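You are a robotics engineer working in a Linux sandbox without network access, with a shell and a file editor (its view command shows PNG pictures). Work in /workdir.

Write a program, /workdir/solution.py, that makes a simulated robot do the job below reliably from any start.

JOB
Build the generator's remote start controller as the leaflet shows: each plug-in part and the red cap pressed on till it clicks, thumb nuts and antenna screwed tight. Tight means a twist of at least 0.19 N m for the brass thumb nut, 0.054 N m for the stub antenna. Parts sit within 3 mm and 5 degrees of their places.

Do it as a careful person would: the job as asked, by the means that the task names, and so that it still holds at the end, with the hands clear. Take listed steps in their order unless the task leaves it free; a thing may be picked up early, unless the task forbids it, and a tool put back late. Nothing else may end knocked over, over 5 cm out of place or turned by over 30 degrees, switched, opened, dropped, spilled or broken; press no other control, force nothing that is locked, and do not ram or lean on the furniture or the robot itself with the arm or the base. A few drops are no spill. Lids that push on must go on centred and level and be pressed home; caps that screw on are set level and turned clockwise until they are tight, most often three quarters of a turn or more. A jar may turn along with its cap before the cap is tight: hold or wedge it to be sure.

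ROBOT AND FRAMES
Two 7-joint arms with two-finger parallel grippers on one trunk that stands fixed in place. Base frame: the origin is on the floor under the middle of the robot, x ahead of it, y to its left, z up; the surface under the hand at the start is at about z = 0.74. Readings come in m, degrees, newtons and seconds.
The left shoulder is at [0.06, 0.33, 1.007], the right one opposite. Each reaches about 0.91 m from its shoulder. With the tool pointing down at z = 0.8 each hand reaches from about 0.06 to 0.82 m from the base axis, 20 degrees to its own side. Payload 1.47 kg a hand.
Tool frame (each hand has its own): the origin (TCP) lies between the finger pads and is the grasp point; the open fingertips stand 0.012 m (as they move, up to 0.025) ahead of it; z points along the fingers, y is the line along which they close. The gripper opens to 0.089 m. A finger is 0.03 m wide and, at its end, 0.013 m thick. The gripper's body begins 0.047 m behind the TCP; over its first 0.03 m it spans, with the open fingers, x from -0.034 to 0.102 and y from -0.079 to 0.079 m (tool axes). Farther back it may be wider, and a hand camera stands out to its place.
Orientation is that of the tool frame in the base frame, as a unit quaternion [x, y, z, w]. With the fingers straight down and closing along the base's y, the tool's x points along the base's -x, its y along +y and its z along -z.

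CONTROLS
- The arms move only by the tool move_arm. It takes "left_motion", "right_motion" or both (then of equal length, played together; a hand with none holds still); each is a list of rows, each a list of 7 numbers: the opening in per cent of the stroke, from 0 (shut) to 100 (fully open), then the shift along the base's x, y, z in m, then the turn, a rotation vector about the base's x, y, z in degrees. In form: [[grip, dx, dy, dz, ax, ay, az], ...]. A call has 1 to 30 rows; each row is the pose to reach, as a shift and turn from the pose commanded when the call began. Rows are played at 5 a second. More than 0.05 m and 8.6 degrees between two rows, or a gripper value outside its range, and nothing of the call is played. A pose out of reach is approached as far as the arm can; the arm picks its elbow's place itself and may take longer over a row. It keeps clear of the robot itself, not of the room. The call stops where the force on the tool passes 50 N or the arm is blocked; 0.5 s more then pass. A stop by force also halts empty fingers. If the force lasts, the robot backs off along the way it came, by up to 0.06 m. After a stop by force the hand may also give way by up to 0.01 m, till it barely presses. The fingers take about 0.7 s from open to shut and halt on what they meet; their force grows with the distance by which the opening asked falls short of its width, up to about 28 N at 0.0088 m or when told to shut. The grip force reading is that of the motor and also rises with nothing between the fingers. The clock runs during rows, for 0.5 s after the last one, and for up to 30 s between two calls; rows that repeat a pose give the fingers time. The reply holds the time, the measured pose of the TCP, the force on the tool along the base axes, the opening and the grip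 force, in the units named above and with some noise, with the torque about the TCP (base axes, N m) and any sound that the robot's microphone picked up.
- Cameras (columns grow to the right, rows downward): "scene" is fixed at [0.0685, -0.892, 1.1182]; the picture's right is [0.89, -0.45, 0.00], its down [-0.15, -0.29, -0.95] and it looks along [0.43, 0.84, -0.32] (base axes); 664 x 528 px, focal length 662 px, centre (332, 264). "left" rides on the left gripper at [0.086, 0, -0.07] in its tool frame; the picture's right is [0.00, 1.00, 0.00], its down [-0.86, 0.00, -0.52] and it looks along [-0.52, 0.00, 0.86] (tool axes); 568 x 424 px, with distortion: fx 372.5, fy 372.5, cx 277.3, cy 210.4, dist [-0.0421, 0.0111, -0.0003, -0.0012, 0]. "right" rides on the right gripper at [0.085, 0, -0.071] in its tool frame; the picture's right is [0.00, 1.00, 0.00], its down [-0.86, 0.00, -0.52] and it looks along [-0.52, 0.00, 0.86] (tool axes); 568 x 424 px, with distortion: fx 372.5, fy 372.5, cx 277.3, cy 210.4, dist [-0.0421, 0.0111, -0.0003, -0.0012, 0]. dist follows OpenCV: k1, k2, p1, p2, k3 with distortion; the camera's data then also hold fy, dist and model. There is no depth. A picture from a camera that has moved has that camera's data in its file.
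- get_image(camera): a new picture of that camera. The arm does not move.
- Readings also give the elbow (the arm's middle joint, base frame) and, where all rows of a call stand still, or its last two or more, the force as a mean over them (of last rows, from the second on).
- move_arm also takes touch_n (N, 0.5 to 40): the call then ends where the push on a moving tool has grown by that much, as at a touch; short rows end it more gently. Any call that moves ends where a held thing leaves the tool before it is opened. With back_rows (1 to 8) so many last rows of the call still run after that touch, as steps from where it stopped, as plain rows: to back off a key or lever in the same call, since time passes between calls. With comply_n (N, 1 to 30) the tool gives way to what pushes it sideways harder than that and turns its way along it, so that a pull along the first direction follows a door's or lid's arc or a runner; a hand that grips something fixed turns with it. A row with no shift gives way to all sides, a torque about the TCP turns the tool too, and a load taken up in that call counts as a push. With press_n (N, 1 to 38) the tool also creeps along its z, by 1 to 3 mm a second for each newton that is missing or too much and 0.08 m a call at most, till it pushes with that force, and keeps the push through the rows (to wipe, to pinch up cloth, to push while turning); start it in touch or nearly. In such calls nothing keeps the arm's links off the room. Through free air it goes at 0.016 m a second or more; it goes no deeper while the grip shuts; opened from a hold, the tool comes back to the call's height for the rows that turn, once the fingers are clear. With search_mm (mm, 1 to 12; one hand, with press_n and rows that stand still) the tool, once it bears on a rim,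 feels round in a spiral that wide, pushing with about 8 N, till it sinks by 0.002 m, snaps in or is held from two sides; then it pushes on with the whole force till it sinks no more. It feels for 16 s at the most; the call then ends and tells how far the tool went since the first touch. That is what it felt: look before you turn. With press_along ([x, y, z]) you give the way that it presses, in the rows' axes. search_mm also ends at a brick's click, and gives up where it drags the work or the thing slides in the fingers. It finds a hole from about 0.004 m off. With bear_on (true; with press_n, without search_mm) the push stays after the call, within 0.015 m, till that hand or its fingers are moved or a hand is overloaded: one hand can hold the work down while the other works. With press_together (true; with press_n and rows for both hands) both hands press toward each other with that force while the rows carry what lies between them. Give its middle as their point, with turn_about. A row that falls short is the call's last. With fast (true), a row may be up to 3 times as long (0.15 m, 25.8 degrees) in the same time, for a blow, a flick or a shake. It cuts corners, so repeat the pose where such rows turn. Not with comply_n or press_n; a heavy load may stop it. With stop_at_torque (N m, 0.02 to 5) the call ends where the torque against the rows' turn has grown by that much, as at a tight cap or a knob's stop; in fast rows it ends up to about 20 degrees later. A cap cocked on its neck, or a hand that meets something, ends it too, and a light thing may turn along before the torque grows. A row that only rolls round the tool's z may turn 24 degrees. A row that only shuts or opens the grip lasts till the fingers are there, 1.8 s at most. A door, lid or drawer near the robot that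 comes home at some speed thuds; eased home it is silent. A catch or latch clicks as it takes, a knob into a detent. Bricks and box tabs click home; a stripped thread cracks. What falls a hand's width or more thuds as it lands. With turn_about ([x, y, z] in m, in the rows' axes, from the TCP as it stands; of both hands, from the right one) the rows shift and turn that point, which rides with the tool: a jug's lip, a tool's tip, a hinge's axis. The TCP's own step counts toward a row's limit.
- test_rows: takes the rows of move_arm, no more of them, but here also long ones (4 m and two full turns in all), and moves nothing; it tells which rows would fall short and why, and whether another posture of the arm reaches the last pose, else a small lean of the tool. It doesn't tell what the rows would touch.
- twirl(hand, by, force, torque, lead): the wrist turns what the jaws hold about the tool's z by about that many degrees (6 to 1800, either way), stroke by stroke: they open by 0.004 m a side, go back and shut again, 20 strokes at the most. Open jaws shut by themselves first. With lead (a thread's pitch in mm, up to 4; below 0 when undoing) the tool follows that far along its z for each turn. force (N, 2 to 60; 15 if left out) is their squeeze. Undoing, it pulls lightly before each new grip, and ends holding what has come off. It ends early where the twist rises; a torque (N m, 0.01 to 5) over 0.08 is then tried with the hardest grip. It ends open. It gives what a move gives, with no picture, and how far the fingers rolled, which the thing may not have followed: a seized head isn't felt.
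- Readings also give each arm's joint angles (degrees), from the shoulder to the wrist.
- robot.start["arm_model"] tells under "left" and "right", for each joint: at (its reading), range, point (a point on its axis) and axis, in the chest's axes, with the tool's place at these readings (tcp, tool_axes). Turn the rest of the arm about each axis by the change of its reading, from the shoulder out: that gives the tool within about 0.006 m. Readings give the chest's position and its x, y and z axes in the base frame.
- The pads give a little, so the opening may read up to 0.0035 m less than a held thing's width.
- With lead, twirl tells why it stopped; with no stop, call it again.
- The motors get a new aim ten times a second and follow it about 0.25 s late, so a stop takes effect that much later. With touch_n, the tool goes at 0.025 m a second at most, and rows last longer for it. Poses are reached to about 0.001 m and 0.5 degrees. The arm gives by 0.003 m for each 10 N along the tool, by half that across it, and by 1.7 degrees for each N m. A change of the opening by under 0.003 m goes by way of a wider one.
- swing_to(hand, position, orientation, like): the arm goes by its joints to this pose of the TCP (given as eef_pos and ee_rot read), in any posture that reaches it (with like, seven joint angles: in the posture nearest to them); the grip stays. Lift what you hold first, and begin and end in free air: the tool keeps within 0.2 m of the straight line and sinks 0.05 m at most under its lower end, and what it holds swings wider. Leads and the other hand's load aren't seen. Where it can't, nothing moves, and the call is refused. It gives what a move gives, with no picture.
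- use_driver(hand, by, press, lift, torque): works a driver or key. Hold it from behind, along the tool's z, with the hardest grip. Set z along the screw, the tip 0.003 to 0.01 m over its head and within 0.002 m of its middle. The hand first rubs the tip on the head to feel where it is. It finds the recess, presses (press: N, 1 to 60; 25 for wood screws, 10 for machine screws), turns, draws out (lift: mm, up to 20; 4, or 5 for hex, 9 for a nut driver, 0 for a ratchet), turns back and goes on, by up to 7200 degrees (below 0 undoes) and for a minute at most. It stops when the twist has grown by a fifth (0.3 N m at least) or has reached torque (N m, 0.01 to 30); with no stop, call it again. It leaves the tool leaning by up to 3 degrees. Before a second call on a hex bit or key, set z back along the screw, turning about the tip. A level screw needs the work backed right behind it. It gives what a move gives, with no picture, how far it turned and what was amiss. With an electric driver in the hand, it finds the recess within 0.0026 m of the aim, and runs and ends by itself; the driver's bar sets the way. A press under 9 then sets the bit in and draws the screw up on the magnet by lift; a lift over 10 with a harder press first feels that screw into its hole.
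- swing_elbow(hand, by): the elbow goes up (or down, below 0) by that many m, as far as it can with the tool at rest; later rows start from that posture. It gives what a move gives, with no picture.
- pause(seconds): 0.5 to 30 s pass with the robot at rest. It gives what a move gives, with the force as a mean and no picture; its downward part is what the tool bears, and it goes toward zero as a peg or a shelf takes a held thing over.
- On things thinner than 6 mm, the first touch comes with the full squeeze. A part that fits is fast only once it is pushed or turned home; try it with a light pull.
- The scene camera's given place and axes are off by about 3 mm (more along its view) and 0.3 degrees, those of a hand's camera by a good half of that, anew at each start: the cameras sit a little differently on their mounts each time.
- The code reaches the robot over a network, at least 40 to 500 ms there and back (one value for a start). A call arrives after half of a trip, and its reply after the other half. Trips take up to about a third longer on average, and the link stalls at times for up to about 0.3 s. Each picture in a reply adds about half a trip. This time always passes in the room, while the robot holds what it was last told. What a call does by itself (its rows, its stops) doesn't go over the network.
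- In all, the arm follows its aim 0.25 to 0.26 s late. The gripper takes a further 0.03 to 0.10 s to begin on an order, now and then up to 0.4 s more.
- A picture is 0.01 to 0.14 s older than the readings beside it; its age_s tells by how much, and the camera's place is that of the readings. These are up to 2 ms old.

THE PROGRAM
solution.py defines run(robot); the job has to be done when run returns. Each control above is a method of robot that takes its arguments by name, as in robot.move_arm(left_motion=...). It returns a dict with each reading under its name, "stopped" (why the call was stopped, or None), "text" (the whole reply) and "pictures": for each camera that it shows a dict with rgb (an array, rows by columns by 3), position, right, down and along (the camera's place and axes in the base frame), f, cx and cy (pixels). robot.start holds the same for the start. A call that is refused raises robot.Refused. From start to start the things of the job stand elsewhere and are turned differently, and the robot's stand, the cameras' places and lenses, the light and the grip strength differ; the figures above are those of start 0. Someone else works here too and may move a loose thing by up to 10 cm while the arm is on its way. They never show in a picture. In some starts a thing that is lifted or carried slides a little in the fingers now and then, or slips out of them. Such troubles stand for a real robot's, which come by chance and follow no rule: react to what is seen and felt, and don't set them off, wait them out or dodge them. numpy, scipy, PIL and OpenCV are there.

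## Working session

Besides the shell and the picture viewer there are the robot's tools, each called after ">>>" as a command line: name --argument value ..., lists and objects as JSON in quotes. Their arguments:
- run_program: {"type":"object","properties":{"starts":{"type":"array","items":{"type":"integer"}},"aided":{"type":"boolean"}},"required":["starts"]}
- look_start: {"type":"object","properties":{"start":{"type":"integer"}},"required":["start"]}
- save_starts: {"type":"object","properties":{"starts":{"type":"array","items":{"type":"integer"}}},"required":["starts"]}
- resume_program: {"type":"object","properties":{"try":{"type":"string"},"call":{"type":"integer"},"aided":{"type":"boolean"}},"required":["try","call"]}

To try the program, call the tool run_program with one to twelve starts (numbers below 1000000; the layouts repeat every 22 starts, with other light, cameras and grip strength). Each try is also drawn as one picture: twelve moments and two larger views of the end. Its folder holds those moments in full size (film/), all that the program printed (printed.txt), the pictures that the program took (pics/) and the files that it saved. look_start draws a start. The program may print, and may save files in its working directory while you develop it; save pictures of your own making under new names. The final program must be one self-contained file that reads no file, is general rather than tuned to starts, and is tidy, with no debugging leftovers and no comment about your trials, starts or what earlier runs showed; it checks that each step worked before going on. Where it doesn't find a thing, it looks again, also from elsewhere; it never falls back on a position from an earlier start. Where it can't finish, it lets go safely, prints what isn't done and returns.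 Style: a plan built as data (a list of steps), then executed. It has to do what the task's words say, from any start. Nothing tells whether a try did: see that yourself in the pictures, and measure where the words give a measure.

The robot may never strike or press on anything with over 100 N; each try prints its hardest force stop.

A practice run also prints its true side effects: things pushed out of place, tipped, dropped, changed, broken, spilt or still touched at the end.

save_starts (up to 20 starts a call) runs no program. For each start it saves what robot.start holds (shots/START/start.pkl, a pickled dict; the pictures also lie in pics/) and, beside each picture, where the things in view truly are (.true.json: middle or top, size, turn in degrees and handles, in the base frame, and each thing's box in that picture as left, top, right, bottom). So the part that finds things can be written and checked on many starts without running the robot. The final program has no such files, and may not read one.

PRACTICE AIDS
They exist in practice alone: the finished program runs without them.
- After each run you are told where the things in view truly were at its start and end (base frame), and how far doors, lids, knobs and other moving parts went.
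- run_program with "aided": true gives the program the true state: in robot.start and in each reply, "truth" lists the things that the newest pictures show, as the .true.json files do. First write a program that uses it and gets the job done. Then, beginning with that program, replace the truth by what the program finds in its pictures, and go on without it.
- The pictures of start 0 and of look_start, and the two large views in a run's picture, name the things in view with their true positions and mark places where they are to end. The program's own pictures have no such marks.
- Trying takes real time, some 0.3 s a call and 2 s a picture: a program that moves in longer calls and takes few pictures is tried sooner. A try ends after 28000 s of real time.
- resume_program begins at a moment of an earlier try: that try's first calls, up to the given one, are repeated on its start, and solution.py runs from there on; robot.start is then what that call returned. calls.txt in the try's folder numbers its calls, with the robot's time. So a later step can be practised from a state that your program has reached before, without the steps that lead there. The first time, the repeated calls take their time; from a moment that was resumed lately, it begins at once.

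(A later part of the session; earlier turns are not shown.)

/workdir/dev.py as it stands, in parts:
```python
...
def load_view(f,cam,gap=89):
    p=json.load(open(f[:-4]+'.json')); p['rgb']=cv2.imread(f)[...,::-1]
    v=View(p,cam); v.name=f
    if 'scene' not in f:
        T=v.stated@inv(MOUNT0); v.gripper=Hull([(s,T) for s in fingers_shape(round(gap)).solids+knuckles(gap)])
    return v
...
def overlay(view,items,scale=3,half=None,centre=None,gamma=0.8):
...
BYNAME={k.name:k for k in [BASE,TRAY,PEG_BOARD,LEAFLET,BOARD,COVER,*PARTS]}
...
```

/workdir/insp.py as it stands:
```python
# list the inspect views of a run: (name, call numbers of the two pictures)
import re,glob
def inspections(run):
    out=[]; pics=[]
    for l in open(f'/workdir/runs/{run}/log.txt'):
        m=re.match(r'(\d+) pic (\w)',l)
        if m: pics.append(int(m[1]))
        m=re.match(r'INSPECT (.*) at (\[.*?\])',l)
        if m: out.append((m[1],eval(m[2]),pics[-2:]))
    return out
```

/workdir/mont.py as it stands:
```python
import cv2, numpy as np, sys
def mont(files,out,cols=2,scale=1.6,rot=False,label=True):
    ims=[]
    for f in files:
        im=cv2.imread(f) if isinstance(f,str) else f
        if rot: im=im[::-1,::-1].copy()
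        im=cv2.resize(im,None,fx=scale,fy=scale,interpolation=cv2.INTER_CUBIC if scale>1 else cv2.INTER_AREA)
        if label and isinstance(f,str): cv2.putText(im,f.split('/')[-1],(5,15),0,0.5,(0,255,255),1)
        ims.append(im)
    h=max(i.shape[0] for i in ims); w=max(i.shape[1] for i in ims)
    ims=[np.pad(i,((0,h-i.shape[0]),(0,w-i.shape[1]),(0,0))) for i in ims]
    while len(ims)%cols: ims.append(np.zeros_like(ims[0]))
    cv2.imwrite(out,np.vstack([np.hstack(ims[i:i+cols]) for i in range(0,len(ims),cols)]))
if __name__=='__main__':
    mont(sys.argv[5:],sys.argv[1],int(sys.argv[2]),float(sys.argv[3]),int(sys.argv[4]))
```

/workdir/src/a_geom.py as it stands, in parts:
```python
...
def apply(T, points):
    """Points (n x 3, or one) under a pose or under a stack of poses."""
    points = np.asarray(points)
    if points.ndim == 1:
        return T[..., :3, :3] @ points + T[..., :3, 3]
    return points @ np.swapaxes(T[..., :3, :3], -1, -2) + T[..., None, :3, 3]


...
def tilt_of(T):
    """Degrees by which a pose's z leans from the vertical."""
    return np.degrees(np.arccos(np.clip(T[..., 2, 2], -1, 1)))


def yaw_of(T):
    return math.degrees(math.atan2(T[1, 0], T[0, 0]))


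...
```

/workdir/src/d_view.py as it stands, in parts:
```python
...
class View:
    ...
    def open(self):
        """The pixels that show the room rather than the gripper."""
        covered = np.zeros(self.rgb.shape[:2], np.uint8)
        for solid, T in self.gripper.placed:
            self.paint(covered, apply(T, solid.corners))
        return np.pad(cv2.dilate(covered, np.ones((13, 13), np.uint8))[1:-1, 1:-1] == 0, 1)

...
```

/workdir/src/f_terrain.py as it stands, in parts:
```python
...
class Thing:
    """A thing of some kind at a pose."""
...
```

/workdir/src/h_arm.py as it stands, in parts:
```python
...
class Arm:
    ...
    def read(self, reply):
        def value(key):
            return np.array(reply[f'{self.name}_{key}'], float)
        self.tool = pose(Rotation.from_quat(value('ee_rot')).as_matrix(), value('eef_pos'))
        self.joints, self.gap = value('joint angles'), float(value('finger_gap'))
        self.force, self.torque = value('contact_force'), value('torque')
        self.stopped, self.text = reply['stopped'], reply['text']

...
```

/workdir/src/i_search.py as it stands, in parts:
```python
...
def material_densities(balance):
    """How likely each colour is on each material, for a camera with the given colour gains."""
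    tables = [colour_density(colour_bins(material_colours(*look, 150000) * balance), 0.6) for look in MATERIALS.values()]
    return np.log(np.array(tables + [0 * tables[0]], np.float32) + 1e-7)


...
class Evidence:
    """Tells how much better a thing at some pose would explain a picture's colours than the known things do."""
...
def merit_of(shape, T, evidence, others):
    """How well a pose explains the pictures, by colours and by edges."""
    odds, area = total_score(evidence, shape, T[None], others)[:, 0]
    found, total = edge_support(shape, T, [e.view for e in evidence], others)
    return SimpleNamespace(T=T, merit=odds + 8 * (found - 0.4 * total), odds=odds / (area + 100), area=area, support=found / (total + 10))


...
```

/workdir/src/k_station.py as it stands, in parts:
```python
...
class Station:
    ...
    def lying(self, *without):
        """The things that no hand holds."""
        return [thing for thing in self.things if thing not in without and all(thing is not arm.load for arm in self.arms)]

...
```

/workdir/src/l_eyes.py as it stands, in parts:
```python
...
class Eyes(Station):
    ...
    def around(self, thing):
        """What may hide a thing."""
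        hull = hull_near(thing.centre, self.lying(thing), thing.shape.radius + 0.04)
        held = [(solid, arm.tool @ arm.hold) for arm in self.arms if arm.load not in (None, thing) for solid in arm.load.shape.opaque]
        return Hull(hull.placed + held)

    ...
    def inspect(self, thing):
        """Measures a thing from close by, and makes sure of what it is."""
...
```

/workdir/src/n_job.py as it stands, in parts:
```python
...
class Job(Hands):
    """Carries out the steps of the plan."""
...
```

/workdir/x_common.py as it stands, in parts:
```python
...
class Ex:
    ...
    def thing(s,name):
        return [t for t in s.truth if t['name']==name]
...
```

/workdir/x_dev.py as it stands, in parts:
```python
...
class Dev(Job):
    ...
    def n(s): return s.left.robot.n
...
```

```bash
cd /workdir; cat src/l_eyes.py x_dev.py x_data.py
```

```text
# ---------------------------------------------------------------- finding things

class Lost(Trouble):
    """A thing is not where it was taken to be."""

    def __init__(self, thing):
        super().__init__(f'the {thing.name} is not where it was')
        self.thing = thing


class Eyes(Station):
    """Finds the things on the table and keeps track of them."""
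    # points to look at (ahead of the base's middle, and to the arm's side), distances, elevations, and azimuths toward the other side
    SWEEP = [((-0.04, 0.2), 0.34, 62, 0), ((0.19, 0.2), 0.34, 60, 0), ((0.19, 0.42), 0.34, 60, 0), ((-0.04, 0.42), 0.34, 62, 0),
             ((0.0, 0.36), 0.34, 58, 90), ((0.2, 0.3), 0.33, 55, 70), ((0.16, 0.0), 0.28, 60, 60)]
    SECOND_SWEEP = [((-0.08, 0.1), 0.27, 70, 60), ((-0.05, 0.3), 0.27, 70, -50), ((-0.03, 0.52), 0.3, 65, -50), ((0.25, 0.5), 0.3, 60, -30),
                    ((0.3, 0.3), 0.3, 55, 10), ((0.13, 0.28), 0.27, 75, -40), ((0.28, 0.12), 0.28, 55, 30), ((0.08, 0.08), 0.26, 75, 0)]
    AROUND_BASE = [((0, 0), 0.26, 50, 0), ((0, 0), 0.25, 48, 90), ((0, 0), 0.26, 65, 165), ((0, 0), 0.27, 62, -50)]

    def the(self, kind):
        return next((thing for thing in self.things if thing.kind is kind), None)

    def missing(self):
        """The kinds of the things that have yet to be found."""
        known = collections.Counter(thing.kind for thing in self.things)
        return [kind for kind in (BOARD, COVER, *PARTS) for _ in range(kind.count - known[kind])]

    def nearest_arm(self, point):
        return self.left if point[1] > 0 else self.right

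    def on_table(self, points, inset=0.0):
        """Whether points lie over the part of the table that is in front of the leaflet or beside it."""
        x, y, _ = np.moveaxis(apply(inv(self.the(BASE).T), points), -1, 0)
        inside = (np.abs(x) < 0.61 - inset) & (y > inset - 0.135) & (y < 0.5 - inset)
        if self.the(LEAFLET):
            x, y, _ = np.moveaxis(apply(inv(self.the(LEAFLET).T), points), -1, 0)
            inside &= (y < -inset) | (np.abs(x) > 0.21 + inset)
        return inside

    def sweep(self, arm, stops):
        base = self.the(BASE).centre
        views = [self.look_at(arm, base + (ahead, aside * arm.side, 0), reach, elevation, -azimuth * arm.side)
                 for (ahead, aside), reach, elevation, azimuth in stops]
        return [view for view in views if view]

    def find_base(self):
        views = [arm.first_view for arm in self.arms]
        for arm, x, y in ((self.right, 0.47, -0.03), (self.left, 0.47, 0.15), (self.right, 0.47, -0.2), (self.left, 0.6, 0.0)):
            views += filter(None, [self.look_at(arm, np.array([x, y, self.table]), 0.42, 68, 0)])
            for camera in (self.left.camera, self.right.camera):
                learn_colours(camera, [view for view in views if view.camera is camera])
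            T, support = locate_large(BASE, [Evidence(view) for view in views], self.table, GRID[..., 0] > 0)
            if support > 0.33:
                self.things.append(Thing(BASE, T))
                return views
        raise Trouble('the base was not found')

    def find_large(self, kinds, views):
        evidence = [Evidence(view, self.lying()) for view in views]
        for kind in kinds:
            free = self.on_table(GRID) & (self.terrain().height(GRID, 5) < self.table + 2 * MM)
            T, support = locate_large(kind, evidence, self.table, free)
            if support > 0.25:
                self.things.append(Thing(kind, T))

    def find_missing(self, views, searched):
        """Looks in the pictures for the things that have yet to be found."""
        self.find_large([kind for kind in self.missing() if kind.large], views)
        self.things += find_parts([kind for kind in self.missing() if not kind.large], views, self.table, self.lying(),
                                  searched & self.on_table(GRID))

    def survey(self):
        """Finds the base, corrects the cameras by it, and finds everything else."""
        views = self.find_base()
        base = self.the(BASE)
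        for arm in (self.right, self.left):
            wide, close = self.sweep(arm, self.SWEEP), self.sweep(arm, self.AROUND_BASE)
            base.T = calibrate(base.shape, base.T, close)
            balance_colours(arm.camera, base, close)
            views += wide
            base.views += close
            learn_colours(arm.camera, [view for view in views + close if view.camera is arm.camera])
        self.find_large((BOARD, COVER, LEAFLET, TRAY, PEG_BOARD), views)
        self.find_missing(views + base.views, True)
        if self.missing():
            self.search_everywhere(self.SECOND_SWEEP)

    def search_everywhere(self, stops):
        self.find_missing([view for arm in sorted(self.arms, key=lambda arm: -arm.tool[0, 3]) for view in self.sweep(arm, stops)], True)

    def search_around(self, point):
        """Looks for what is missing within a hand's length of a point."""
        arm, count = self.nearest_arm(point), len(self.missing())
        views = []
        for stops in ((0, -70), (50, -130)):
            views += filter(None, [self.look_at(arm, point, 0.31, 68, azimuth * arm.side) for azimuth in stops])
            self.find_missing(views, np.linalg.norm(GRID[..., :2] - point[:2], axis=2) < 0.16)
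            if len(self.missing()) < count:
                return

    def around(self, thing):
        """What may hide a thing."""
        hull = hull_near(thing.centre, self.lying(thing), thing.shape.radius + 0.04)
        held = [(solid, arm.tool @ arm.hold) for arm in self.arms if arm.load not in (None, thing) for solid in arm.load.shape.opaque]
        return Hull(hull.placed + held)

    def support(self, thing, views):
        found, total = edge_support(thing.shape, thing.T, views, self.around(thing))
        return found / (total + 10)

    def refit_level(self, thing, views):
        thing.T = fit_edges(thing.shape, thing.T, views, (8, 6, 4, 3, 2, 2), self.around(thing), LEVEL)

    def close_views(self, arm, thing):
        """Pictures of a thing from close by, from the two sides on which it shows best."""
        reach = 0.175 + 0.7 * thing.shape.radius
        points = apply(thing.T, thing.shape.looks.points[::8])
        blocking = Hull([(solid, other.T) for other in self.lying(thing) for solid in other.shape.bulk
                         if np.linalg.norm(other.centre - thing.centre) < other.shape.radius + 0.05])
        outward = math.degrees(math.atan2(*(thing.centre - arm.kinematics.shoulder)[1::-1]))
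        stops = list(itertools.product((52, 68), outward + np.arange(-120, 121, 30)))
        poses = np.array([arm.looking(thing.centre, reach, *stop) for stop in stops])
        postures, reached = arm.kinematics.inverse(poses)
        costs = np.array([3 * blocking.hides(points, (T @ arm.mount)[:3, 3], -MM).mean() + elevation / 100 + abs(azimuth - outward) / 600
                          for T, (elevation, azimuth) in zip(poses, stops)])
        costs[~reached | (arm.room(self.terrain(), postures) < self.SWING_ROOM)] = np.inf
        views = []
        while len(views) < 2 and np.isfinite(costs.min()):
            best = costs.argmin()
            views += filter(None, [self.look_from(arm, poses[[best]])])
            costs += [max(0, 80 - abs(azimuth - stops[best][1])) / 60 for _, azimuth in stops]
            costs[best] = np.inf
        return views or list(filter(None, [self.look_at(arm, thing.centre, reach + 0.06, 45, outward)]))

    def refit_part(self, thing, views, kinds):
        """Measures a part afresh, as the kind that fits the pictures best."""
        evidence = [Evidence(view, self.lying(thing)) for view in views]
        under = Terrain(self.table, [other for other in self.lying(thing) if other.kind is not LEAFLET])
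        fits = {kind: locate_part(kind, thing.centre, evidence, under, self.around(thing)) for kind in kinds}
        kind = max(fits, key=lambda kind: fits[kind].merit * (1.15 if kind is thing.kind else 1))
        return kind, fits[kind]

    def inspect(self, thing):
        """Measures a thing from close by, and makes sure of what it is."""
        thing.views = self.close_views(self.nearest_arm(thing.centre), thing)
        if thing.kind.large:
            self.refit_level(thing, thing.views)
            if self.support(thing, thing.views) < 0.3:
                raise Lost(thing)
            return
        alike = {other.kind for other in self.things if other.kind.key == thing.kind.key and not (other.fitted or other.kind.large)}
        kind, fit = self.refit_part(thing, thing.views, [kind for kind in PARTS if kind in alike])
        if not plausible(fit):
            raise Lost(thing)
        if kind is not thing.kind:
            other = next(other for other in self.things if other.kind is kind and not other.fitted)
            other.become(thing.kind)
            thing.become(kind)
        thing.T = fit.T

    def still_there(self, thing, view):
        """Whether a picture shows a thing where it was measured."""
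        if thing.kind.large:
            return self.support(thing, [view]) > 0.25
        odds, area = Evidence(view, self.lying(thing)).score(thing.shape, thing.T[None], self.around(thing))[:, 0]
        return odds > 0.2 * area - 40

# ======================= development harness
import time,json,os,pickle,traceback
cv2.setNumThreads(1)
LOG=open('log.txt','w')
T0=time.time()
def log(*a):
    print(*a,file=LOG,flush=True)
np.set_printoptions(precision=4,suppress=True,linewidth=200)
START=int(os.getcwd().split('start')[-1].split('_')[0]) if 'start' in os.getcwd() else 0
KINDS={k.name:k for k in [BOARD,COVER,RELAY,NUT,CAP,ANTENNA,*FUSES.values(),*BLOCKS.values(),*MODULES.values()]}
class Spy:
    """logs every call"""
    def __init__(s,robot):
        s.robot=robot; s.Refused=robot.Refused; s.start=robot.start; s.n=0; s.truths=[]; s.truth=robot.start.get('truth'); s.pics=[]; s.last=robot.start
    def __getattr__(s,name):
        f=getattr(s.robot,name)
        def g(**kw):
            s.n+=1
            h=kw.get('hand') or kw.get('camera') or ('left' if 'left_motion' in kw else 'right')
            if h=='scene': h='right'
            try: r=f(**kw)
            except s.Refused as e:
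                log(s.n,name,'REFUSED',e); raise
            if name!='get_image': s.last=r
            extra=[l for l in r['text'].split('\n') if l.strip() and not l.startswith(('left_','right_','chest','time_s','left j','right j'))]
            opts={k:(np.round(v,3).tolist() if not isinstance(v,(str,bool)) else v) for k,v in kw.items() if 'motion' not in k and k not in('hand','camera','position','orientation','like')}
            rows=kw.get(h+'_motion')
            if rows: opts['n']=len(rows); opts['to']=[round(rows[-1][0])]+np.round(np.array(rows[-1][1:])*[1e3,1e3,1e3,1,1,1],1).tolist()
            if name=='get_image':
                log(s.n,'pic',h[0])
                s.pics.append((s.n,h,s.last[h+'_finger_gap']))
                if r.get('truth') is not None: s.truth=r['truth']; s.truths.append((s.n,r['truth']))
            else:
                log(s.n,name[:5],h[0],r['time_s'],opts or '','p',(np.array(r[h+'_eef_pos'])*1e3).round(1).tolist(),'F',list(r[h+'_contact_force']),'T',list(r[h+'_torque']),'g',round(r[h+'_finger_gap']*1e3,1),r[h+'_grasp_force'],*[e.replace('the commanded pose now lies on the row\'s line, as far along as the tool got','').replace('the force on the tool changed by as much as was asked','TOUCH') for e in extra])
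            return r
        return g
def saved_truth():
    th={}
    for c in ['scene','left','right']:
        for t in json.load(open(f'/workdir/shots/{START%22}/pics/000_{c}.true.json'))['things']: th[(t['name'],tuple(t['centre']))]=t
    return list(th.values())
def rough_world(st):
    """things from the saved truth, upright guesses"""
    for t in saved_truth():
        k=KINDS[t['name']]
        R=rot(Z,t['yaw'])@rot(Y,t['tilt'])
        st.things.append(Thing(k,pose(R,t['centre'])@shift(*-k.shape.middle)))
    cover=[t for t in st.things if t.kind is COVER][0]
    c=cover.centre
    base=Thing(BASE,pose(rot(Z,-90),(c[0]-0.235,c[1],0.74)))
    st.things+=[base,Thing(LEAFLET,pose(rot(Z,-90),(c[0]+0.10,c[1],0.74))),Thing(TRAY,base.T@shift(0.32,0.01))]
    return base
BYNAME={k.name:k for k in [BASE,TRAY,PEG_BOARD,LEAFLET,BOARD,COVER,*PARTS]}
def mm(T): return (step_between(np.eye(4),T)*np.r_[[1000]*3,[57.3]*3]).round(2).tolist()
def save(S,spy,tag):
    st=dict(n=spy.n,table=S.table,things=[(t.name,t.T,t.fitted) for t in S.things],start=spy.first,
            arms=[(a.camera.fix,a.camera.balance,a.camera.room,a.mount,a.opening,S.things.index(a.load) if a.load else None,a.hold) for a in S.arms])
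    pickle.dump(st,open(f'/workdir/states/{START}_{tag}.pkl','wb')); log('SAVED',tag,'call',spy.n); print('saved',tag,spy.n)
def restore(robot,tag,cls):
    st=pickle.load(open(f'/workdir/states/{START}_{tag}.pkl','rb'))
    spy=Spy(robot); now=spy.start; spy.start=spy.first=st['start']; S=cls(spy); spy.n=st['n']
    S.table=st['table']; S.things=[]
    for n,T,f in st['things']: S.things.append(Thing(BYNAME[n],T)); S.things[-1].fitted=f
    r=robot.pause(seconds=0.5); spy.n+=1; spy.last=r
    for a,(fix,bal,room,mount,op,load,hold) in zip(S.arms,st['arms']):
        a.camera.fix,a.camera.balance,a.camera.room,a.mount,a.opening,a.hold=fix,bal,room,mount,op,hold
        a.camera.materials=material_densities(bal); a.load=None if load is None else S.things[load]; a.read(r)
    return spy,S
def known_world(robot,cls):
    spy=Spy(robot); spy.first=robot.start; S=cls(spy); C=pickle.load(open('/workdir/cal.pkl','rb'))[START]
    S.table=0.74
    S.things=[Thing(BYNAME[n],T) for n,T in C['things']+pickle.load(open('/workdir/parts.pkl','rb'))[START]]
    for a in S.arms:
        a.camera.fix,a.camera.balance=C[a.name][1:]
        learn_colours(a.camera,[View(robot.start['pictures'][a.name],a.camera)])
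    return spy,S
def seat(kind,k=0):
    if kind is RELAY: return shift(RELAY_X[k]*MM,RELAY_Y*MM,SOCKET_TOP*MM)
    for D,Xs,y in ((FUSES,FUSE_X,0),(BLOCKS,BLOCK_X,FRONT_Y),(MODULES,MODULE_X,FRONT_Y)):
        for c,kk in D.items():
            if kk is kind: return shift(Xs[c]*MM,y*MM,SOCKET_TOP*MM)
def shot(view,things,tag,scale=2):
    im=cv2.resize(view.rgb[...,::-1],None,fx=scale,fy=scale,interpolation=cv2.INTER_CUBIC)
    for k,t in enumerate(things):
        s,T=t.shape,t.T
        seen=s.edges_seen(apply(inv(T),view.eye)); P=s.edges.points[seen]; d=s.edges.spans[seen]*0.25
        ok=view.shows(apply(T,P))
        a=(view.project(apply(T,P-d))+0.5)*scale-0.5; b=(view.project(apply(T,P+d))+0.5)*scale-0.5
        for p,q in zip(a[ok],b[ok]): cv2.line(im,tuple((p*16).astype(int)),tuple((q*16).astype(int)),(255,255,0) if k==0 else (255,0,255),1,cv2.LINE_AA,4)
    cv2.imwrite(f'o_{tag}.jpg',im[::-1,::-1])
class Dev(Job):
    """the job with logs and overlays"""
    def n(s): return s.left.robot.n
    def inspect(s,thing):
        T=thing.T; t0=time.process_time()
        try: Job.inspect(s,thing)
        finally:
            log('INSPECT',thing.name,'at',mm(thing.T),'tilt',round(float(tilt_of(thing.T)),1),'moved',round(float(distance(T,thing.T))*1e3,1),round(float(angle_between(T,thing.T))),'support',round(s.support(thing,thing.views),2),'cpu',round(time.process_time()-t0,1))
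            for k,v in enumerate(thing.views): shot(v,[thing],f'{s.n():03d}_insp{k}')
    def take(s,thing,grip):
        log('TAKE',thing.name,grip.arm.name,'tilt',round(180-float(tilt_of(grip.start@grip.pose))),round(180-float(tilt_of(grip.goal@grip.pose))),'firm',round(grip.firmness,2),'slack',grip.slack,'width',grip.width,'pose',mm(grip.pose),'goal',mm(grip.goal))
        Job.take(s,thing,grip)
    def measure_hold(s,arm,view):
        h=arm.hold; Job.measure_hold(s,arm,view)
        log('HOLD change',(step_between(h@shift(*arm.load.shape.middle),arm.hold@shift(*arm.load.shape.middle))*np.r_[[1000]*3,[57.3]*3]).round(1),'support',round(s.support(arm.load,[view]),2)); s.last_view=view
    def aim(s,step,grip):
        host=s.the(step.host); T=host.T
        goal=Job.aim(s,step,grip)
        log('AIM host change',(step_between(T,host.T)*np.r_[[1000]*3,[57.3]*3]).round(1),'goal',mm(goal))
        return goal
    def refit_level(s,thing,views,*a):
        Job.refit_level(s,thing,views,*a)
        held=[a.load for a in s.arms if a.load]
        if held: shot(views[0],held+[thing],f'{s.n():03d}_aim')
    def height(s,arm,goal):
        h=Job.height(s,arm,goal); log('HEIGHT',round(h*1e3,1),'off',((arm.load.T[:2,3]-goal[:2,3])*1e3).round(1)); return h
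    def release(s,arm,slack):
        log('RELEASE',arm.load.name,mm(arm.tool@arm.hold)); Job.release(s,arm,slack)
    def recover(s,trouble):
        log('RECOVER',trouble); Job.recover(s,trouble)
def do_steps(S,spy,steps):
    for k in steps:
        step=PLAN[k]; log('=== STEP',k,step.kind.name,'cpu',round(time.process_time()))
        try: S.carry_out(step)
        except Trouble as e: log('GAVE UP',e); print('GAVE UP',k,e); S.recover(None)
        save(S,spy,f's{k}')
    S.finish()
def guarded(f):
    def run(robot):
        try: f(robot)
        except Exception: log(traceback.format_exc()); print(traceback.format_exc()[-600:])
    return run
import resource
@guarded
def run(robot):
    spy=Spy(robot); spy.first=robot.start; S=Job(spy)
    S.survey()
    log('SURVEYED',spy.last['time_s'],'cpu',time.process_time(),'missing',[k.name for k in S.missing()])
    D=dict(things=[(t.name,t.T) for t in S.things],cams={a.name:(a.camera.fix,a.camera.balance,a.camera.room) for a in S.arms},npics=len(spy.pics),looks=[])
    parts=[t for t in S.things if t.kind in PARTS or t.kind in (BOARD,COVER)]
    for t in sorted(parts,key=lambda t:(t.centre[1]>0,round(t.centre[1]/0.15),t.centre[0])):
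        try: views=S.close_views(S.nearest_arm(t.centre),t)
        except Trouble as e: log('TROUBLE',t.name,e); continue
        D['looks'].append((S.things.index(t),list(range(len(spy.pics)-len(views),len(spy.pics))),spy.truth))
    D['pics']=spy.pics; D['truths']=spy.truths
    pickle.dump(D,open('data.pkl','wb'))
    print('cpu',round(time.process_time()),'MB',resource.getrusage(resource.RUSAGE_SELF).ru_maxrss//1000,'missing',[k.name for k in S.missing()])
```

```bash
cd /workdir; cat t9.py dev.py lg.sh; cat t4.py; ls runs/020_start110 | head; ls runs/020_start110/pics | head -5; python3 - <<'E'
import pickle
D=pickle.load(open('runs/020_start110/data.pkl','rb'))
print(D['looks'][0][2][:3]); print(len(D['pics']),D['npics'])
E
```

```text
from insp import *
import cv2,numpy as np,glob,sys
def picfiles(run):
    calls=[int(l.split()[0]) for l in open(f'/workdir/runs/{run}/log.txt') if re.match(r'\d+ pic ',l)]
    fs=[f for f in sorted(glob.glob(f'/workdir/runs/{run}/pics/*.png'),key=lambda f:int(f.split('/')[-1].split('_')[0])) if '/000_' not in f]
    return dict(zip(calls,fs))
if __name__=='__main__':
    ims=[]
    for run in sys.argv[2:]:
        F=picfiles(run)
        for n,T,p in inspections(run):
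            if re.search(sys.argv[1],n):
                for k in p:
                    im=cv2.imread(F[k])[210-48:210+48,277-48:277+48][::-1,::-1]
                    ims.append(cv2.resize(im,None,fx=3.2,fy=3.2,interpolation=cv2.INTER_CUBIC))
    ims=ims[:20]
    while len(ims)%5: ims.append(0*ims[0])
    cv2.imwrite('v/a.jpg',np.vstack([np.hstack(ims[i:i+5]) for i in range(0,len(ims),5)]))
import json,glob,pickle,time,sys,os
os.environ['OMP_NUM_THREADS']=os.environ['OPENBLAS_NUM_THREADS']='1'
for _f in sorted(glob.glob('/workdir/src/[a-y]_*.py')): exec(compile(open(_f).read(),_f,'exec'))
cv2.setNumThreads(1)
from mont import mont
np.set_printoptions(precision=3,suppress=True,linewidth=170)
MOUNT0=pose(np.array([[0,1,0],[-0.8563,0,-0.5166],[-0.5166,0,0.8563]]).T,(0.086,0,-0.07))
def load_view(f,cam,gap=89):
    p=json.load(open(f[:-4]+'.json')); p['rgb']=cv2.imread(f)[...,::-1]
    v=View(p,cam); v.name=f
    if 'scene' not in f:
        T=v.stated@inv(MOUNT0); v.gripper=Hull([(s,T) for s in fingers_shape(round(gap)).solids+knuckles(gap)])
    return v
def load_run(d,start=False):
    cams={h:Camera() for h in('left','right')}
    return [load_view(f,cams[f[:-4].split('_')[-1]]) for f in sorted(glob.glob(d+'/pics/*.png')) if 'scene' not in f and (start or '/000_' not in f)],cams
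def truth(st):
    th={}
    for c in ['scene','left','right']:
        for t in json.load(open(f'/workdir/shots/{st%22}/pics/000_{c}.true.json'))['things']: th[(t['name'],tuple(t['centre']))]=t
    return list(th.values())
def showfix(c): return step_between(np.eye(4),c.fix)*np.r_[[1000]*3,[57.3]*3]
def ortho(view,T,xr,yr,z=0,res=0.25,grid=10):
    xs=np.arange(xr[0],xr[1],res); ys=np.arange(yr[1],yr[0],-res)
    P=np.stack(np.broadcast_arrays(xs[None],ys[:,None],z),-1)*MM
    uv=view.project(apply(T,P.reshape(-1,3))).reshape(len(ys),len(xs),2)
    im=cv2.remap(view.rgb,uv.astype(np.float32),None,cv2.INTER_CUBIC)[...,::-1].copy()
    if grid:
        for x in range(int(np.ceil(xr[0]/grid))*grid,xr[1],grid):
            u=int((x-xr[0])/res)
            for y in range(int(np.ceil(yr[0]/grid))*grid,yr[1],grid):
                cv2.drawMarker(im,(u,int((yr[1]-y)/res)),(255,0,255),cv2.MARKER_CROSS,4)
                if x==0: cv2.putText(im,str(y),(2,int((yr[1]-y)/res)+4),0,0.35,(0,255,255))
            cv2.putText(im,str(x),(u-8,10),0,0.35,(0,255,255))
    return im
def overlay(view,items,scale=3,half=None,centre=None,gamma=0.8):
    im=view.rgb[...,::-1]; o=np.zeros(2)
    if half:
        s,T=items[0]; c=view.project(apply(T,s.middle) if centre is None else centre); o=np.round(c-half)
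        im=cv2.warpAffine(np.ascontiguousarray(im),np.array([[1,0,-o[0]],[0,1,-o[1]]]),(2*half,2*half))
    im=cv2.resize(im,None,fx=scale,fy=scale,interpolation=cv2.INTER_CUBIC)
    im=(255*(im/255.)**gamma).astype('uint8')
    for k,(s,T) in enumerate(items):
        seen=s.edges_seen(apply(inv(T),view.eye))
        P=s.edges.points[seen]; d=s.edges.spans[seen]*0.3
        ok=apply(inv(view.place)@T,P)[:,2]>0.02
        a=(view.project(apply(T,P-d))-o+0.5)*scale-0.5; b=(view.project(apply(T,P+d))-o+0.5)*scale-0.5
        for p,q in zip(a[ok],b[ok]):
            if np.abs(p).max()<5000 and np.abs(q).max()<5000: cv2.line(im,tuple((p*16).astype(int)),tuple((q*16).astype(int)),(255,255,0) if k==0 else (255,0,255),1,cv2.LINE_AA,4)
    return np.ascontiguousarray(im[::-1,::-1])
def sdir(st): return (glob.glob(f'/workdir/runs/009_start{st}')+glob.glob(f'/workdir/runs/010_start{st}'))[0]
def survey(st):
    d=sdir(st); cams={h:Camera() for h in('left','right')}
    V={h:[load_view(f,cams[h]) for f in sorted(glob.glob(d+f'/pics/*{h}.png'))] for h in cams}
    data=pickle.load(open(d+'/data.pkl','rb'))
    th={(t['name'],tuple(t['centre'])):t for n,ts in data['truths'] for t in ts}
    for t in truth(st): th[(t['name'],tuple(t['centre']))]=t
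    return V,cams,list(th.values())
BYNAME={k.name:k for k in [BASE,TRAY,PEG_BOARD,LEAFLET,BOARD,COVER,*PARTS]}
def scene(st):
    C=pickle.load(open('/workdir/cal.pkl','rb'))
    V,cams,th=survey(st)
    for h in cams: cams[h].fix,cams[h].balance=C[st][h][1:]; learn_colours(cams[h],V[h])
    things=[Thing(BYNAME[n],T) for n,T in C[st]['things']]
    return V,cams,th,things
#!/bin/bash
# lg.sh RUN FROM TO : short log lines
awk -v a=$2 -v b=$3 '$1 ~ /^[0-9]+$/ {n=$1} n>=a && n<=b' runs/$1/log.txt | grep -vE "^[0-9]+ pic" | sed -E "s/'stop_at_torque'/sat/; s/; the commanded pose is now the measured one//; s/'press_along': \[0, 0, -1\], //; s/move_ /mv /; s/'//g; s/, / /g; s/stopped in row ([0-9]+) \((left|right) hand\)/STOP\1/; s/the (left|right) tool went since the first touch/went/; s/it sank and bears again or is held from two sides/sank/; s/-?0\.0 /0 /g" | cut -c1-${4:-215}
exec(open('dev.py').read())
from multiprocessing import Pool
class R: pass
def short(n): return ''.join(w[0] for w in n.split())
def one(st):
    r=R(); r.start=pickle.load(open(f'shots/{st}/start.pkl','rb')); S=Job(r)
    S.things=[Thing(BYNAME[n],T) for n,T in pickle.load(open('cal.pkl','rb'))[st]['things']+pickle.load(open('parts.pkl','rb'))[st]]
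    o=[]; t0=time.time()
    S.inspect=lambda t:None
    def take(t,g):
        g.arm.load=t; S.cur=t; o.append(f'{short(t.name)}{g.arm.name[0].upper()}{180-tilt_of(g.start@g.pose):.0f}/{180-tilt_of(g.goal@g.pose):.0f} f{g.firmness:.1f} s{g.slack*1e3:.0f}'+('' if g.firmness<1 or g.slack<0.003 else '*'))
    def put(a,goal): a.load.T=goal; a.load=None; o[-1]=o[-1].rstrip('*')+f'>{tilt_of(goal):.0f}'
    S.take,S.put_down=take,put
    for step in PLAN:
        if not [t for t in S.things if t.kind is step.kind and not t.fitted]: o.append('missing '+step.kind.name); continue
        try:
            g=S.fetch(step); t=g.arm.load; t.T=S.seat(step); t.fitted=True; g.arm.load=None
        except Trouble as e: o.append('!!! '+str(e)); t=S.choose(step.kind); t.T=S.seat(step); t.fitted=True
    print(st,' | '.join(x for x in o if not x.endswith('*') or x[:2]=='cc'),round(time.time()-t0),flush=True)
with Pool(2) as p: out=p.map(one,[int(a) for a in sys.argv[1:]] or range(22),1)
calls.txt
data.pkl
film
film.png
log.txt
pics
printed.txt
solution.py
000_left.json
000_left.png
000_right.json
000_right.png
000_scene.json
[{'name': 'circuit board', 'centre': [0.454, 0.464, 0.755], 'size': [0.2, 0.14, 0.03], 'yaw': -179.0, 'tilt': 0, 'foot_top_z': [0.74, 0.77]}, {'name': 'clear cover', 'centre': [0.725, 0.062, 0.785], 'size': [0.324, 0.169, 0.09], 'yaw': -87.0, 'tilt': 0, 'foot_top_z': [0.74, 0.83]}, {'name': 'cube relay', 'centre': [0.647, -0.394, 0.76], 'size': [0.022, 0.028, 0.04], 'yaw': -2.0, 'tilt': 0, 'foot_top_z': [0.74, 0.78]}]
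63 23
```

```bash
cd /workdir; cat > dat.py <<'E'
exec(open('/workdir/dev.py').read())
class R: pass
def load_data(st):
    d=sorted(x for x in glob.glob(f'/workdir/runs/*_start{st}') if os.path.exists(x+'/data.pkl'))[-1]
    D=pickle.load(open(d+'/data.pkl','rb'))
    r=R(); r.start=pickle.load(open(f'/workdir/shots/{st%22}/start.pkl','rb')); S=Job(r)
    for a in S.arms:
        a.camera.fix,a.camera.balance,a.camera.room=D['cams'][a.name]; a.camera.materials=material_densities(a.camera.balance)
    fs=[f for f in sorted(glob.glob(d+'/pics/*.png'),key=lambda f:int(f.split('/')[-1].split('_')[0])) if '/000_' not in f]
    assert len(fs)==len(D['pics'])
    cams={a.name:a.camera for a in S.arms}
    V=[load_view(f,cams[h],g*1e3) for f,(n,h,g) in zip(fs,D['pics'])]
    S.things=[Thing(BYNAME[n],T) for n,T in D['things']]
    return S,V,D
def nearest_truth(thing,tr):
    c=[t for t in tr if t['name']==thing.name]
    if not c: return None
    return min(c,key=lambda t:np.linalg.norm(np.array(t['centre'])-thing.centre))
def compare(thing,tr):
    t=nearest_truth(thing,tr)
    if not t: return None
    dy=(yaw_of(thing.T)-t['yaw'])
    return (thing.centre-t['centre'])*1e3, float(tilt_of(thing.T)), t['tilt'], (dy+180)%360-180
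def short(n): return ''.join(w[0] for w in n.split())
E
cat > t10.py <<'E'
exec(open('dat.py').read())
from multiprocessing import Pool
def one(st):
    S,V,D=load_data(st); out=[]; res=[]
    for i,pics,tr in D['looks']:
        th=S.things[i]; views=[V[k] for k in pics]
        if th.kind.large: continue
        S.close_views=lambda a,t:views
        t0=time.process_time()
        try: S.inspect(th)
        except Lost: out.append(f'{st} {i} {short(th.name)} LOST'); continue
        ev=[Evidence(v,S.lying(th)) for v in views]
        m=merit_of(th.shape,th.T,ev,S.around(th))
        c=compare(th,tr)
        res.append((st,i,th.name,th.T,m.support,m.odds,c))
        bad=c is None or np.abs(c[0]).max()>1.5 or abs(c[1]-c[2])>4 or m.support<0.42 or (not th.kind.round and c[2]<80 and abs((c[3]+360/len(th.kind.symmetries)/2)%(360/len(th.kind.symmetries))-360/len(th.kind.symmetries)/2)>3)
        if bad: out.append(f'{st} {i} {short(th.name)} sup {m.support:.2f} odds {m.odds:.1f} tilt {tilt_of(th.T):.0f} '+('-' if c is None else f'd {c[0].round(1)} truetilt {c[2]} dyaw {c[3]:.0f}')+f' {time.process_time()-t0:.0f}s')
    print('\n'.join(out),flush=True)
    return res
with Pool(2) as p: out=p.map(one,[int(a) for a in sys.argv[1:]],1)
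pickle.dump(sum(out,[]),open('insp_res.pkl','wb'))
E
time python3 t10.py 110 111 112 113 114 115 116
```

```text
110 12 cr sup 0.50 odds 2.6 tilt 0 d [ 0.1  0.5 -0.2] truetilt 0 dyaw -3 1s
110 22 cr sup 0.39 odds 2.7 tilt 90 d [-0.6  0.4  0.3] truetilt 90 dyaw -4 1s
110 21 btn sup 0.42 odds 2.9 tilt 0 - 0s
110 18 btn sup 0.33 odds 3.5 tilt 0 - 0s
110 23 btn sup 0.27 odds 2.1 tilt 0 - 0s
110 20 btn sup 0.32 odds 2.5 tilt 11 - 0s
110 7 rmc sup 0.41 odds 3.9 tilt 0 d [-0.2  0.9  0.3] truetilt 0 dyaw -108 1s
111 23 cr sup 0.42 odds 2.5 tilt 0 d [ 0.2  0.3 -0.2] truetilt 0 dyaw -5 1s
111 16 rtm sup 0.30 odds 2.0 tilt 8 d [-1.3 -2.1  2.2] truetilt 0 dyaw -8 1s
111 21 gbf sup 0.30 odds 2.7 tilt 41 d [ 0.3 -1.1 -0. ] truetilt 46 dyaw 173 1s
111 9 cr sup 0.43 odds 3.1 tilt 0 d [ 1.2  0.3 -0.1] truetilt 0 dyaw -4 0s
111 12 cr sup 0.37 odds 3.1 tilt 0 d [ 0.9  0.1 -0.2] truetilt 0 dyaw -8 1s
111 20 btn sup 0.32 odds 2.4 tilt 33 - 1s
111 18 btn sup 0.43 odds 2.9 tilt 0 - 0s
111 17 btn sup 0.53 odds 3.4 tilt 15 - 1s
111 6 rmc sup 0.39 odds 4.0 tilt 0 d [-0.1  0.6  0.2] truetilt 0 dyaw 61 1s
111 15 btn sup 0.35 odds 2.9 tilt 0 - 0s
112 9 cr sup 0.33 odds 2.7 tilt 0 d [ 0.9  0.  -0.1] truetilt 0 dyaw 175 1s
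112 20 btn sup 0.60 odds 3.3 tilt 4 d [ -82.5 -241.6    7.4] truetilt 0 dyaw -104 0s
112 19 gtb sup 0.33 odds 2.5 tilt 90 d [ 2.1 -0.5 -1.6] truetilt 62 dyaw -178 1s
112 23 btn sup 0.28 odds 1.9 tilt 0 d [  16.8 -116.8   -0.1] truetilt 0 dyaw -125 0s
112 21 btn sup 0.34 odds 1.9 tilt 0 d [0.8 0.1 0.1] truetilt 0 dyaw -175 0s
113 22 gtb sup 0.37 odds 3.1 tilt 0 d [ 1.5 -0.5 -0.2] truetilt 0 dyaw -0 1s
113 23 gbf sup 0.20 odds 2.6 tilt 87 d [10.7  1.5 -9. ] truetilt 122 dyaw 177 1s
113 21 btn sup 0.55 odds 3.1 tilt 0 - 0s
113 17 btn sup 0.45 odds 3.7 tilt 0 - 0s
113 18 btn sup 0.54 odds 2.6 tilt 0 - 0s
113 19 btn sup 0.41 odds 2.4 tilt 0 - 0s
114 22 cr sup 0.48 odds 2.3 tilt 0 d [ 0.1  0.5 -0.1] truetilt 0 dyaw -3 0s
114 12 cr sup 0.42 odds 2.7 tilt 0 d [ 0.8  1.1 -0.1] truetilt 0 dyaw -4 1s
114 21 btn sup 0.56 odds 3.4 tilt 5 d [-166.1 -267.5   19.1] truetilt 0 dyaw 150 0s
114 17 btn sup 0.39 odds 3.1 tilt 0 d [  48.4 -153.7   12. ] truetilt 0 dyaw 178 0s
114 18 btn sup 0.38 odds 2.1 tilt 0 d [ 0.4 -0.9  0.1] truetilt 0 dyaw 114 0s
115 19 otb sup 0.44 odds 3.0 tilt 0 d [ 1.1 -1.  -0.5] truetilt 0 dyaw -179 0s
115 10 ybf sup 0.33 odds 2.7 tilt 87 d [ 1.1 -0.7 -0.3] truetilt 87 dyaw -174 0s
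115 20 btn sup 0.43 odds 3.0 tilt 0 - 0s
115 18 btn sup 0.45 odds 2.0 tilt 180 - 0s
115 23 btn sup 0.38 odds 3.6 tilt 50 - 0s
115 21 btn sup 0.38 odds 2.6 tilt 0 - 0s
116 15 gtb sup 0.51 odds 2.3 tilt 0 d [ 1.7 -0.7 -0.5] truetilt 0 dyaw -1 0s
116 20 btn sup 0.51 odds 2.8 tilt 10 - 0s
116 19 btn sup 0.54 odds 2.8 tilt 4 - 0s
116 21 btn sup 0.46 odds 2.6 tilt 0 - 0s
116 22 btn sup 0.25 odds 2.3 tilt 90 - 0s
real	0m50.145s
user	1m28.061s
sys	0m2.687s
```

```bash
cd /workdir; cat > t11.py <<'E'
exec(open('dat.py').read())
res={(r[0],r[1]):r for r in pickle.load(open('insp_res.pkl','rb'))}
rows=[]; cache={}
for a in sys.argv[1:]:
    st,i=map(int,a.split(':'))
    if st not in cache: cache={st:load_data(st)}
    S,V,D=cache[st]
    pics=[p for k,p,_ in D['looks'] if k==i][0]
    r=res.get((st,i)); T=r[3] if r else S.things[i].T; sh=BYNAME[r[2]].shape if r else S.things[i].shape
    row=[]
    for k in (pics*2)[:2]:
        c=apply(T,sh.middle)
        row+=[overlay(V[k],[],3,52,c),overlay(V[k],[(sh,T)],3,52,c)]
    rows.append(np.hstack(row))
cv2.imwrite('v/a.jpg',np.vstack(rows),[1,88])
E
python3 t11.py 115:19 112:19 113:23 111:16
```

```text
Traceback (most recent call last):
  File "/workdir/t11.py", line 13, in <module>
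    row+=[overlay(V[k],[],3,52,c),overlay(V[k],[(sh,T)],3,52,c)]
          ~~~~~~~^^^^^^^^^^^^^^^^
  File "<string>", line 39, in overlay
IndexError: list index out of range
```

View /workdir/v/a.jpg

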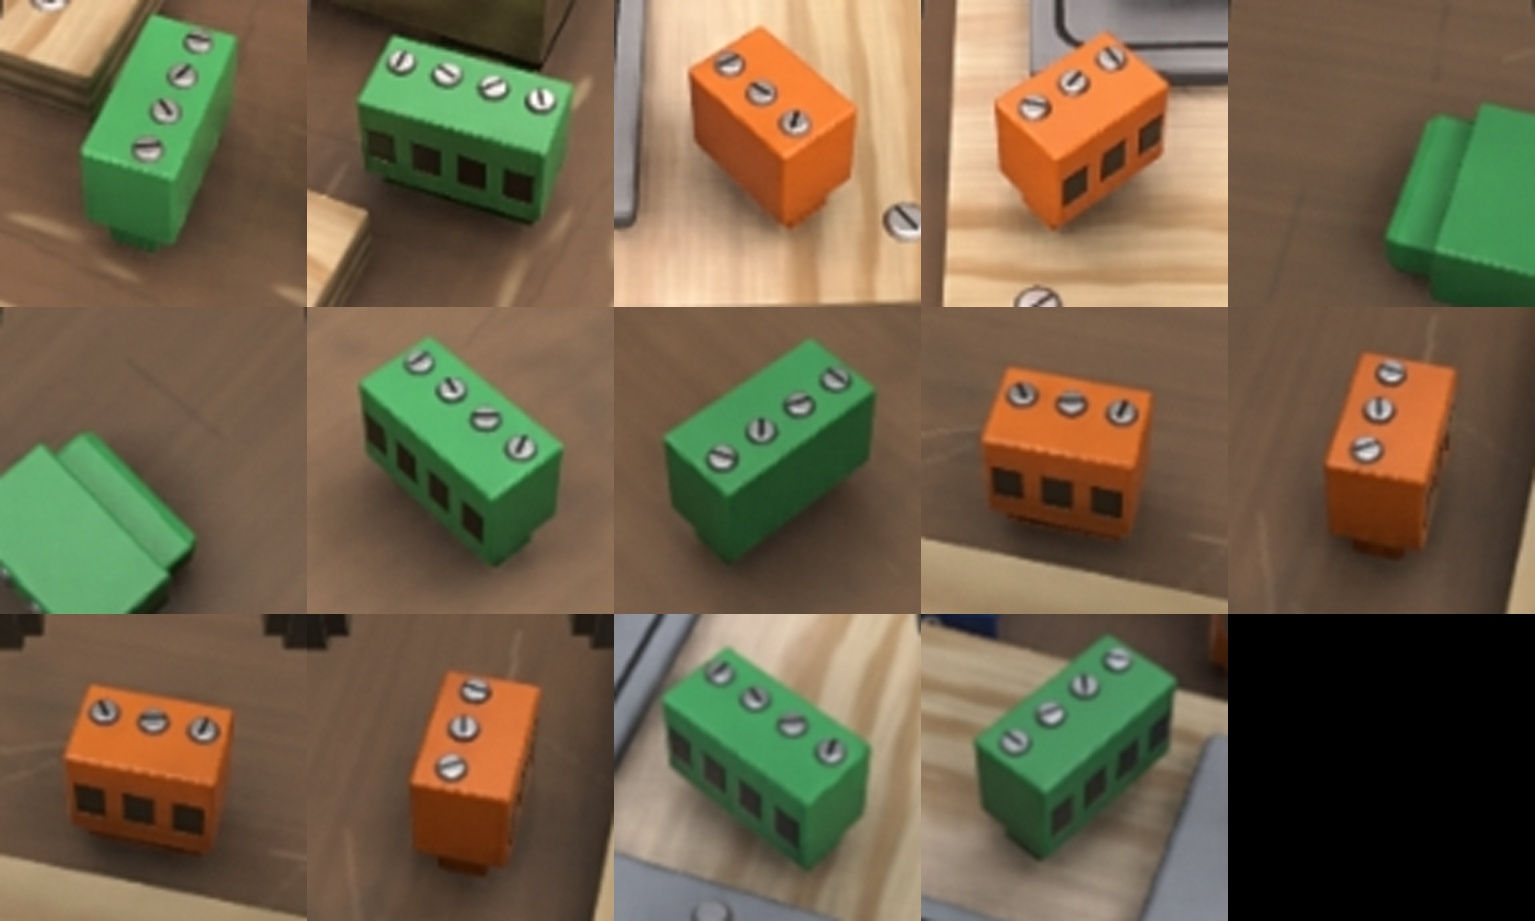

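```bash
cd /workdir; sed -i 's/s,T=items\[0\]; c=view.project(apply(T,s.middle) if centre is None else centre)/c=view.project(apply(items[0][1],items[0][0].middle) if centre is None else centre)/' dev.py; python3 t11.py 115:19 112:19 113:23 111:16
```

```text
(no output)
```

View /workdir/v/a.jpg

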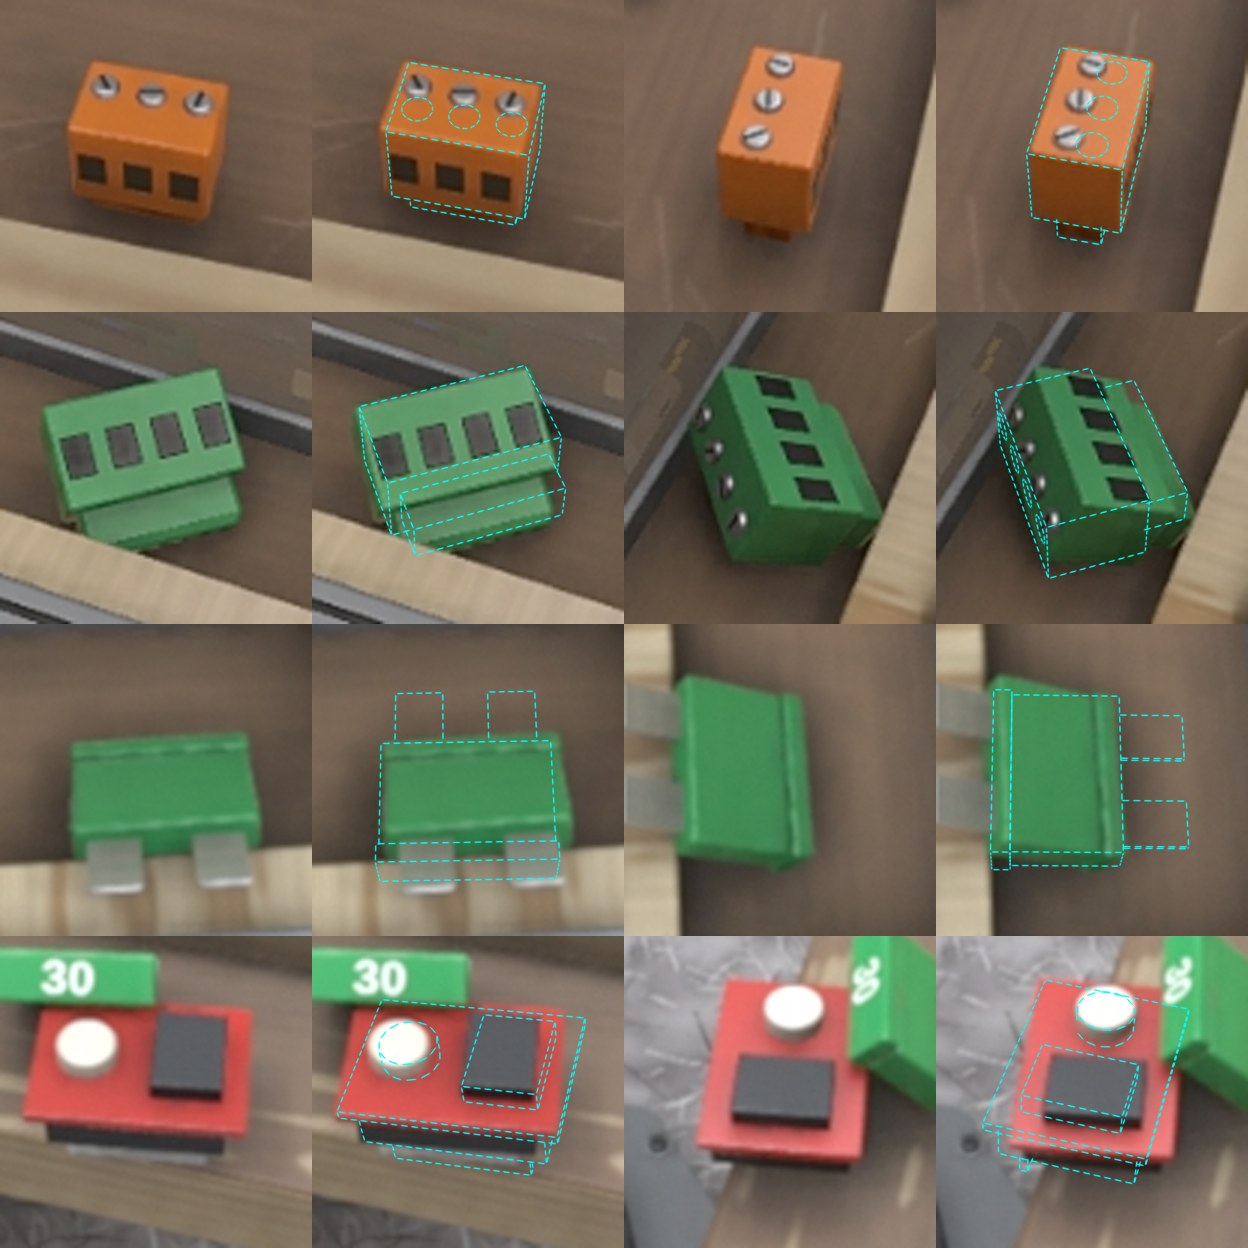

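```bash
cd /workdir; python3 t11.py 111:12 112:9 115:18 116:22
```

```text
(no output)
```

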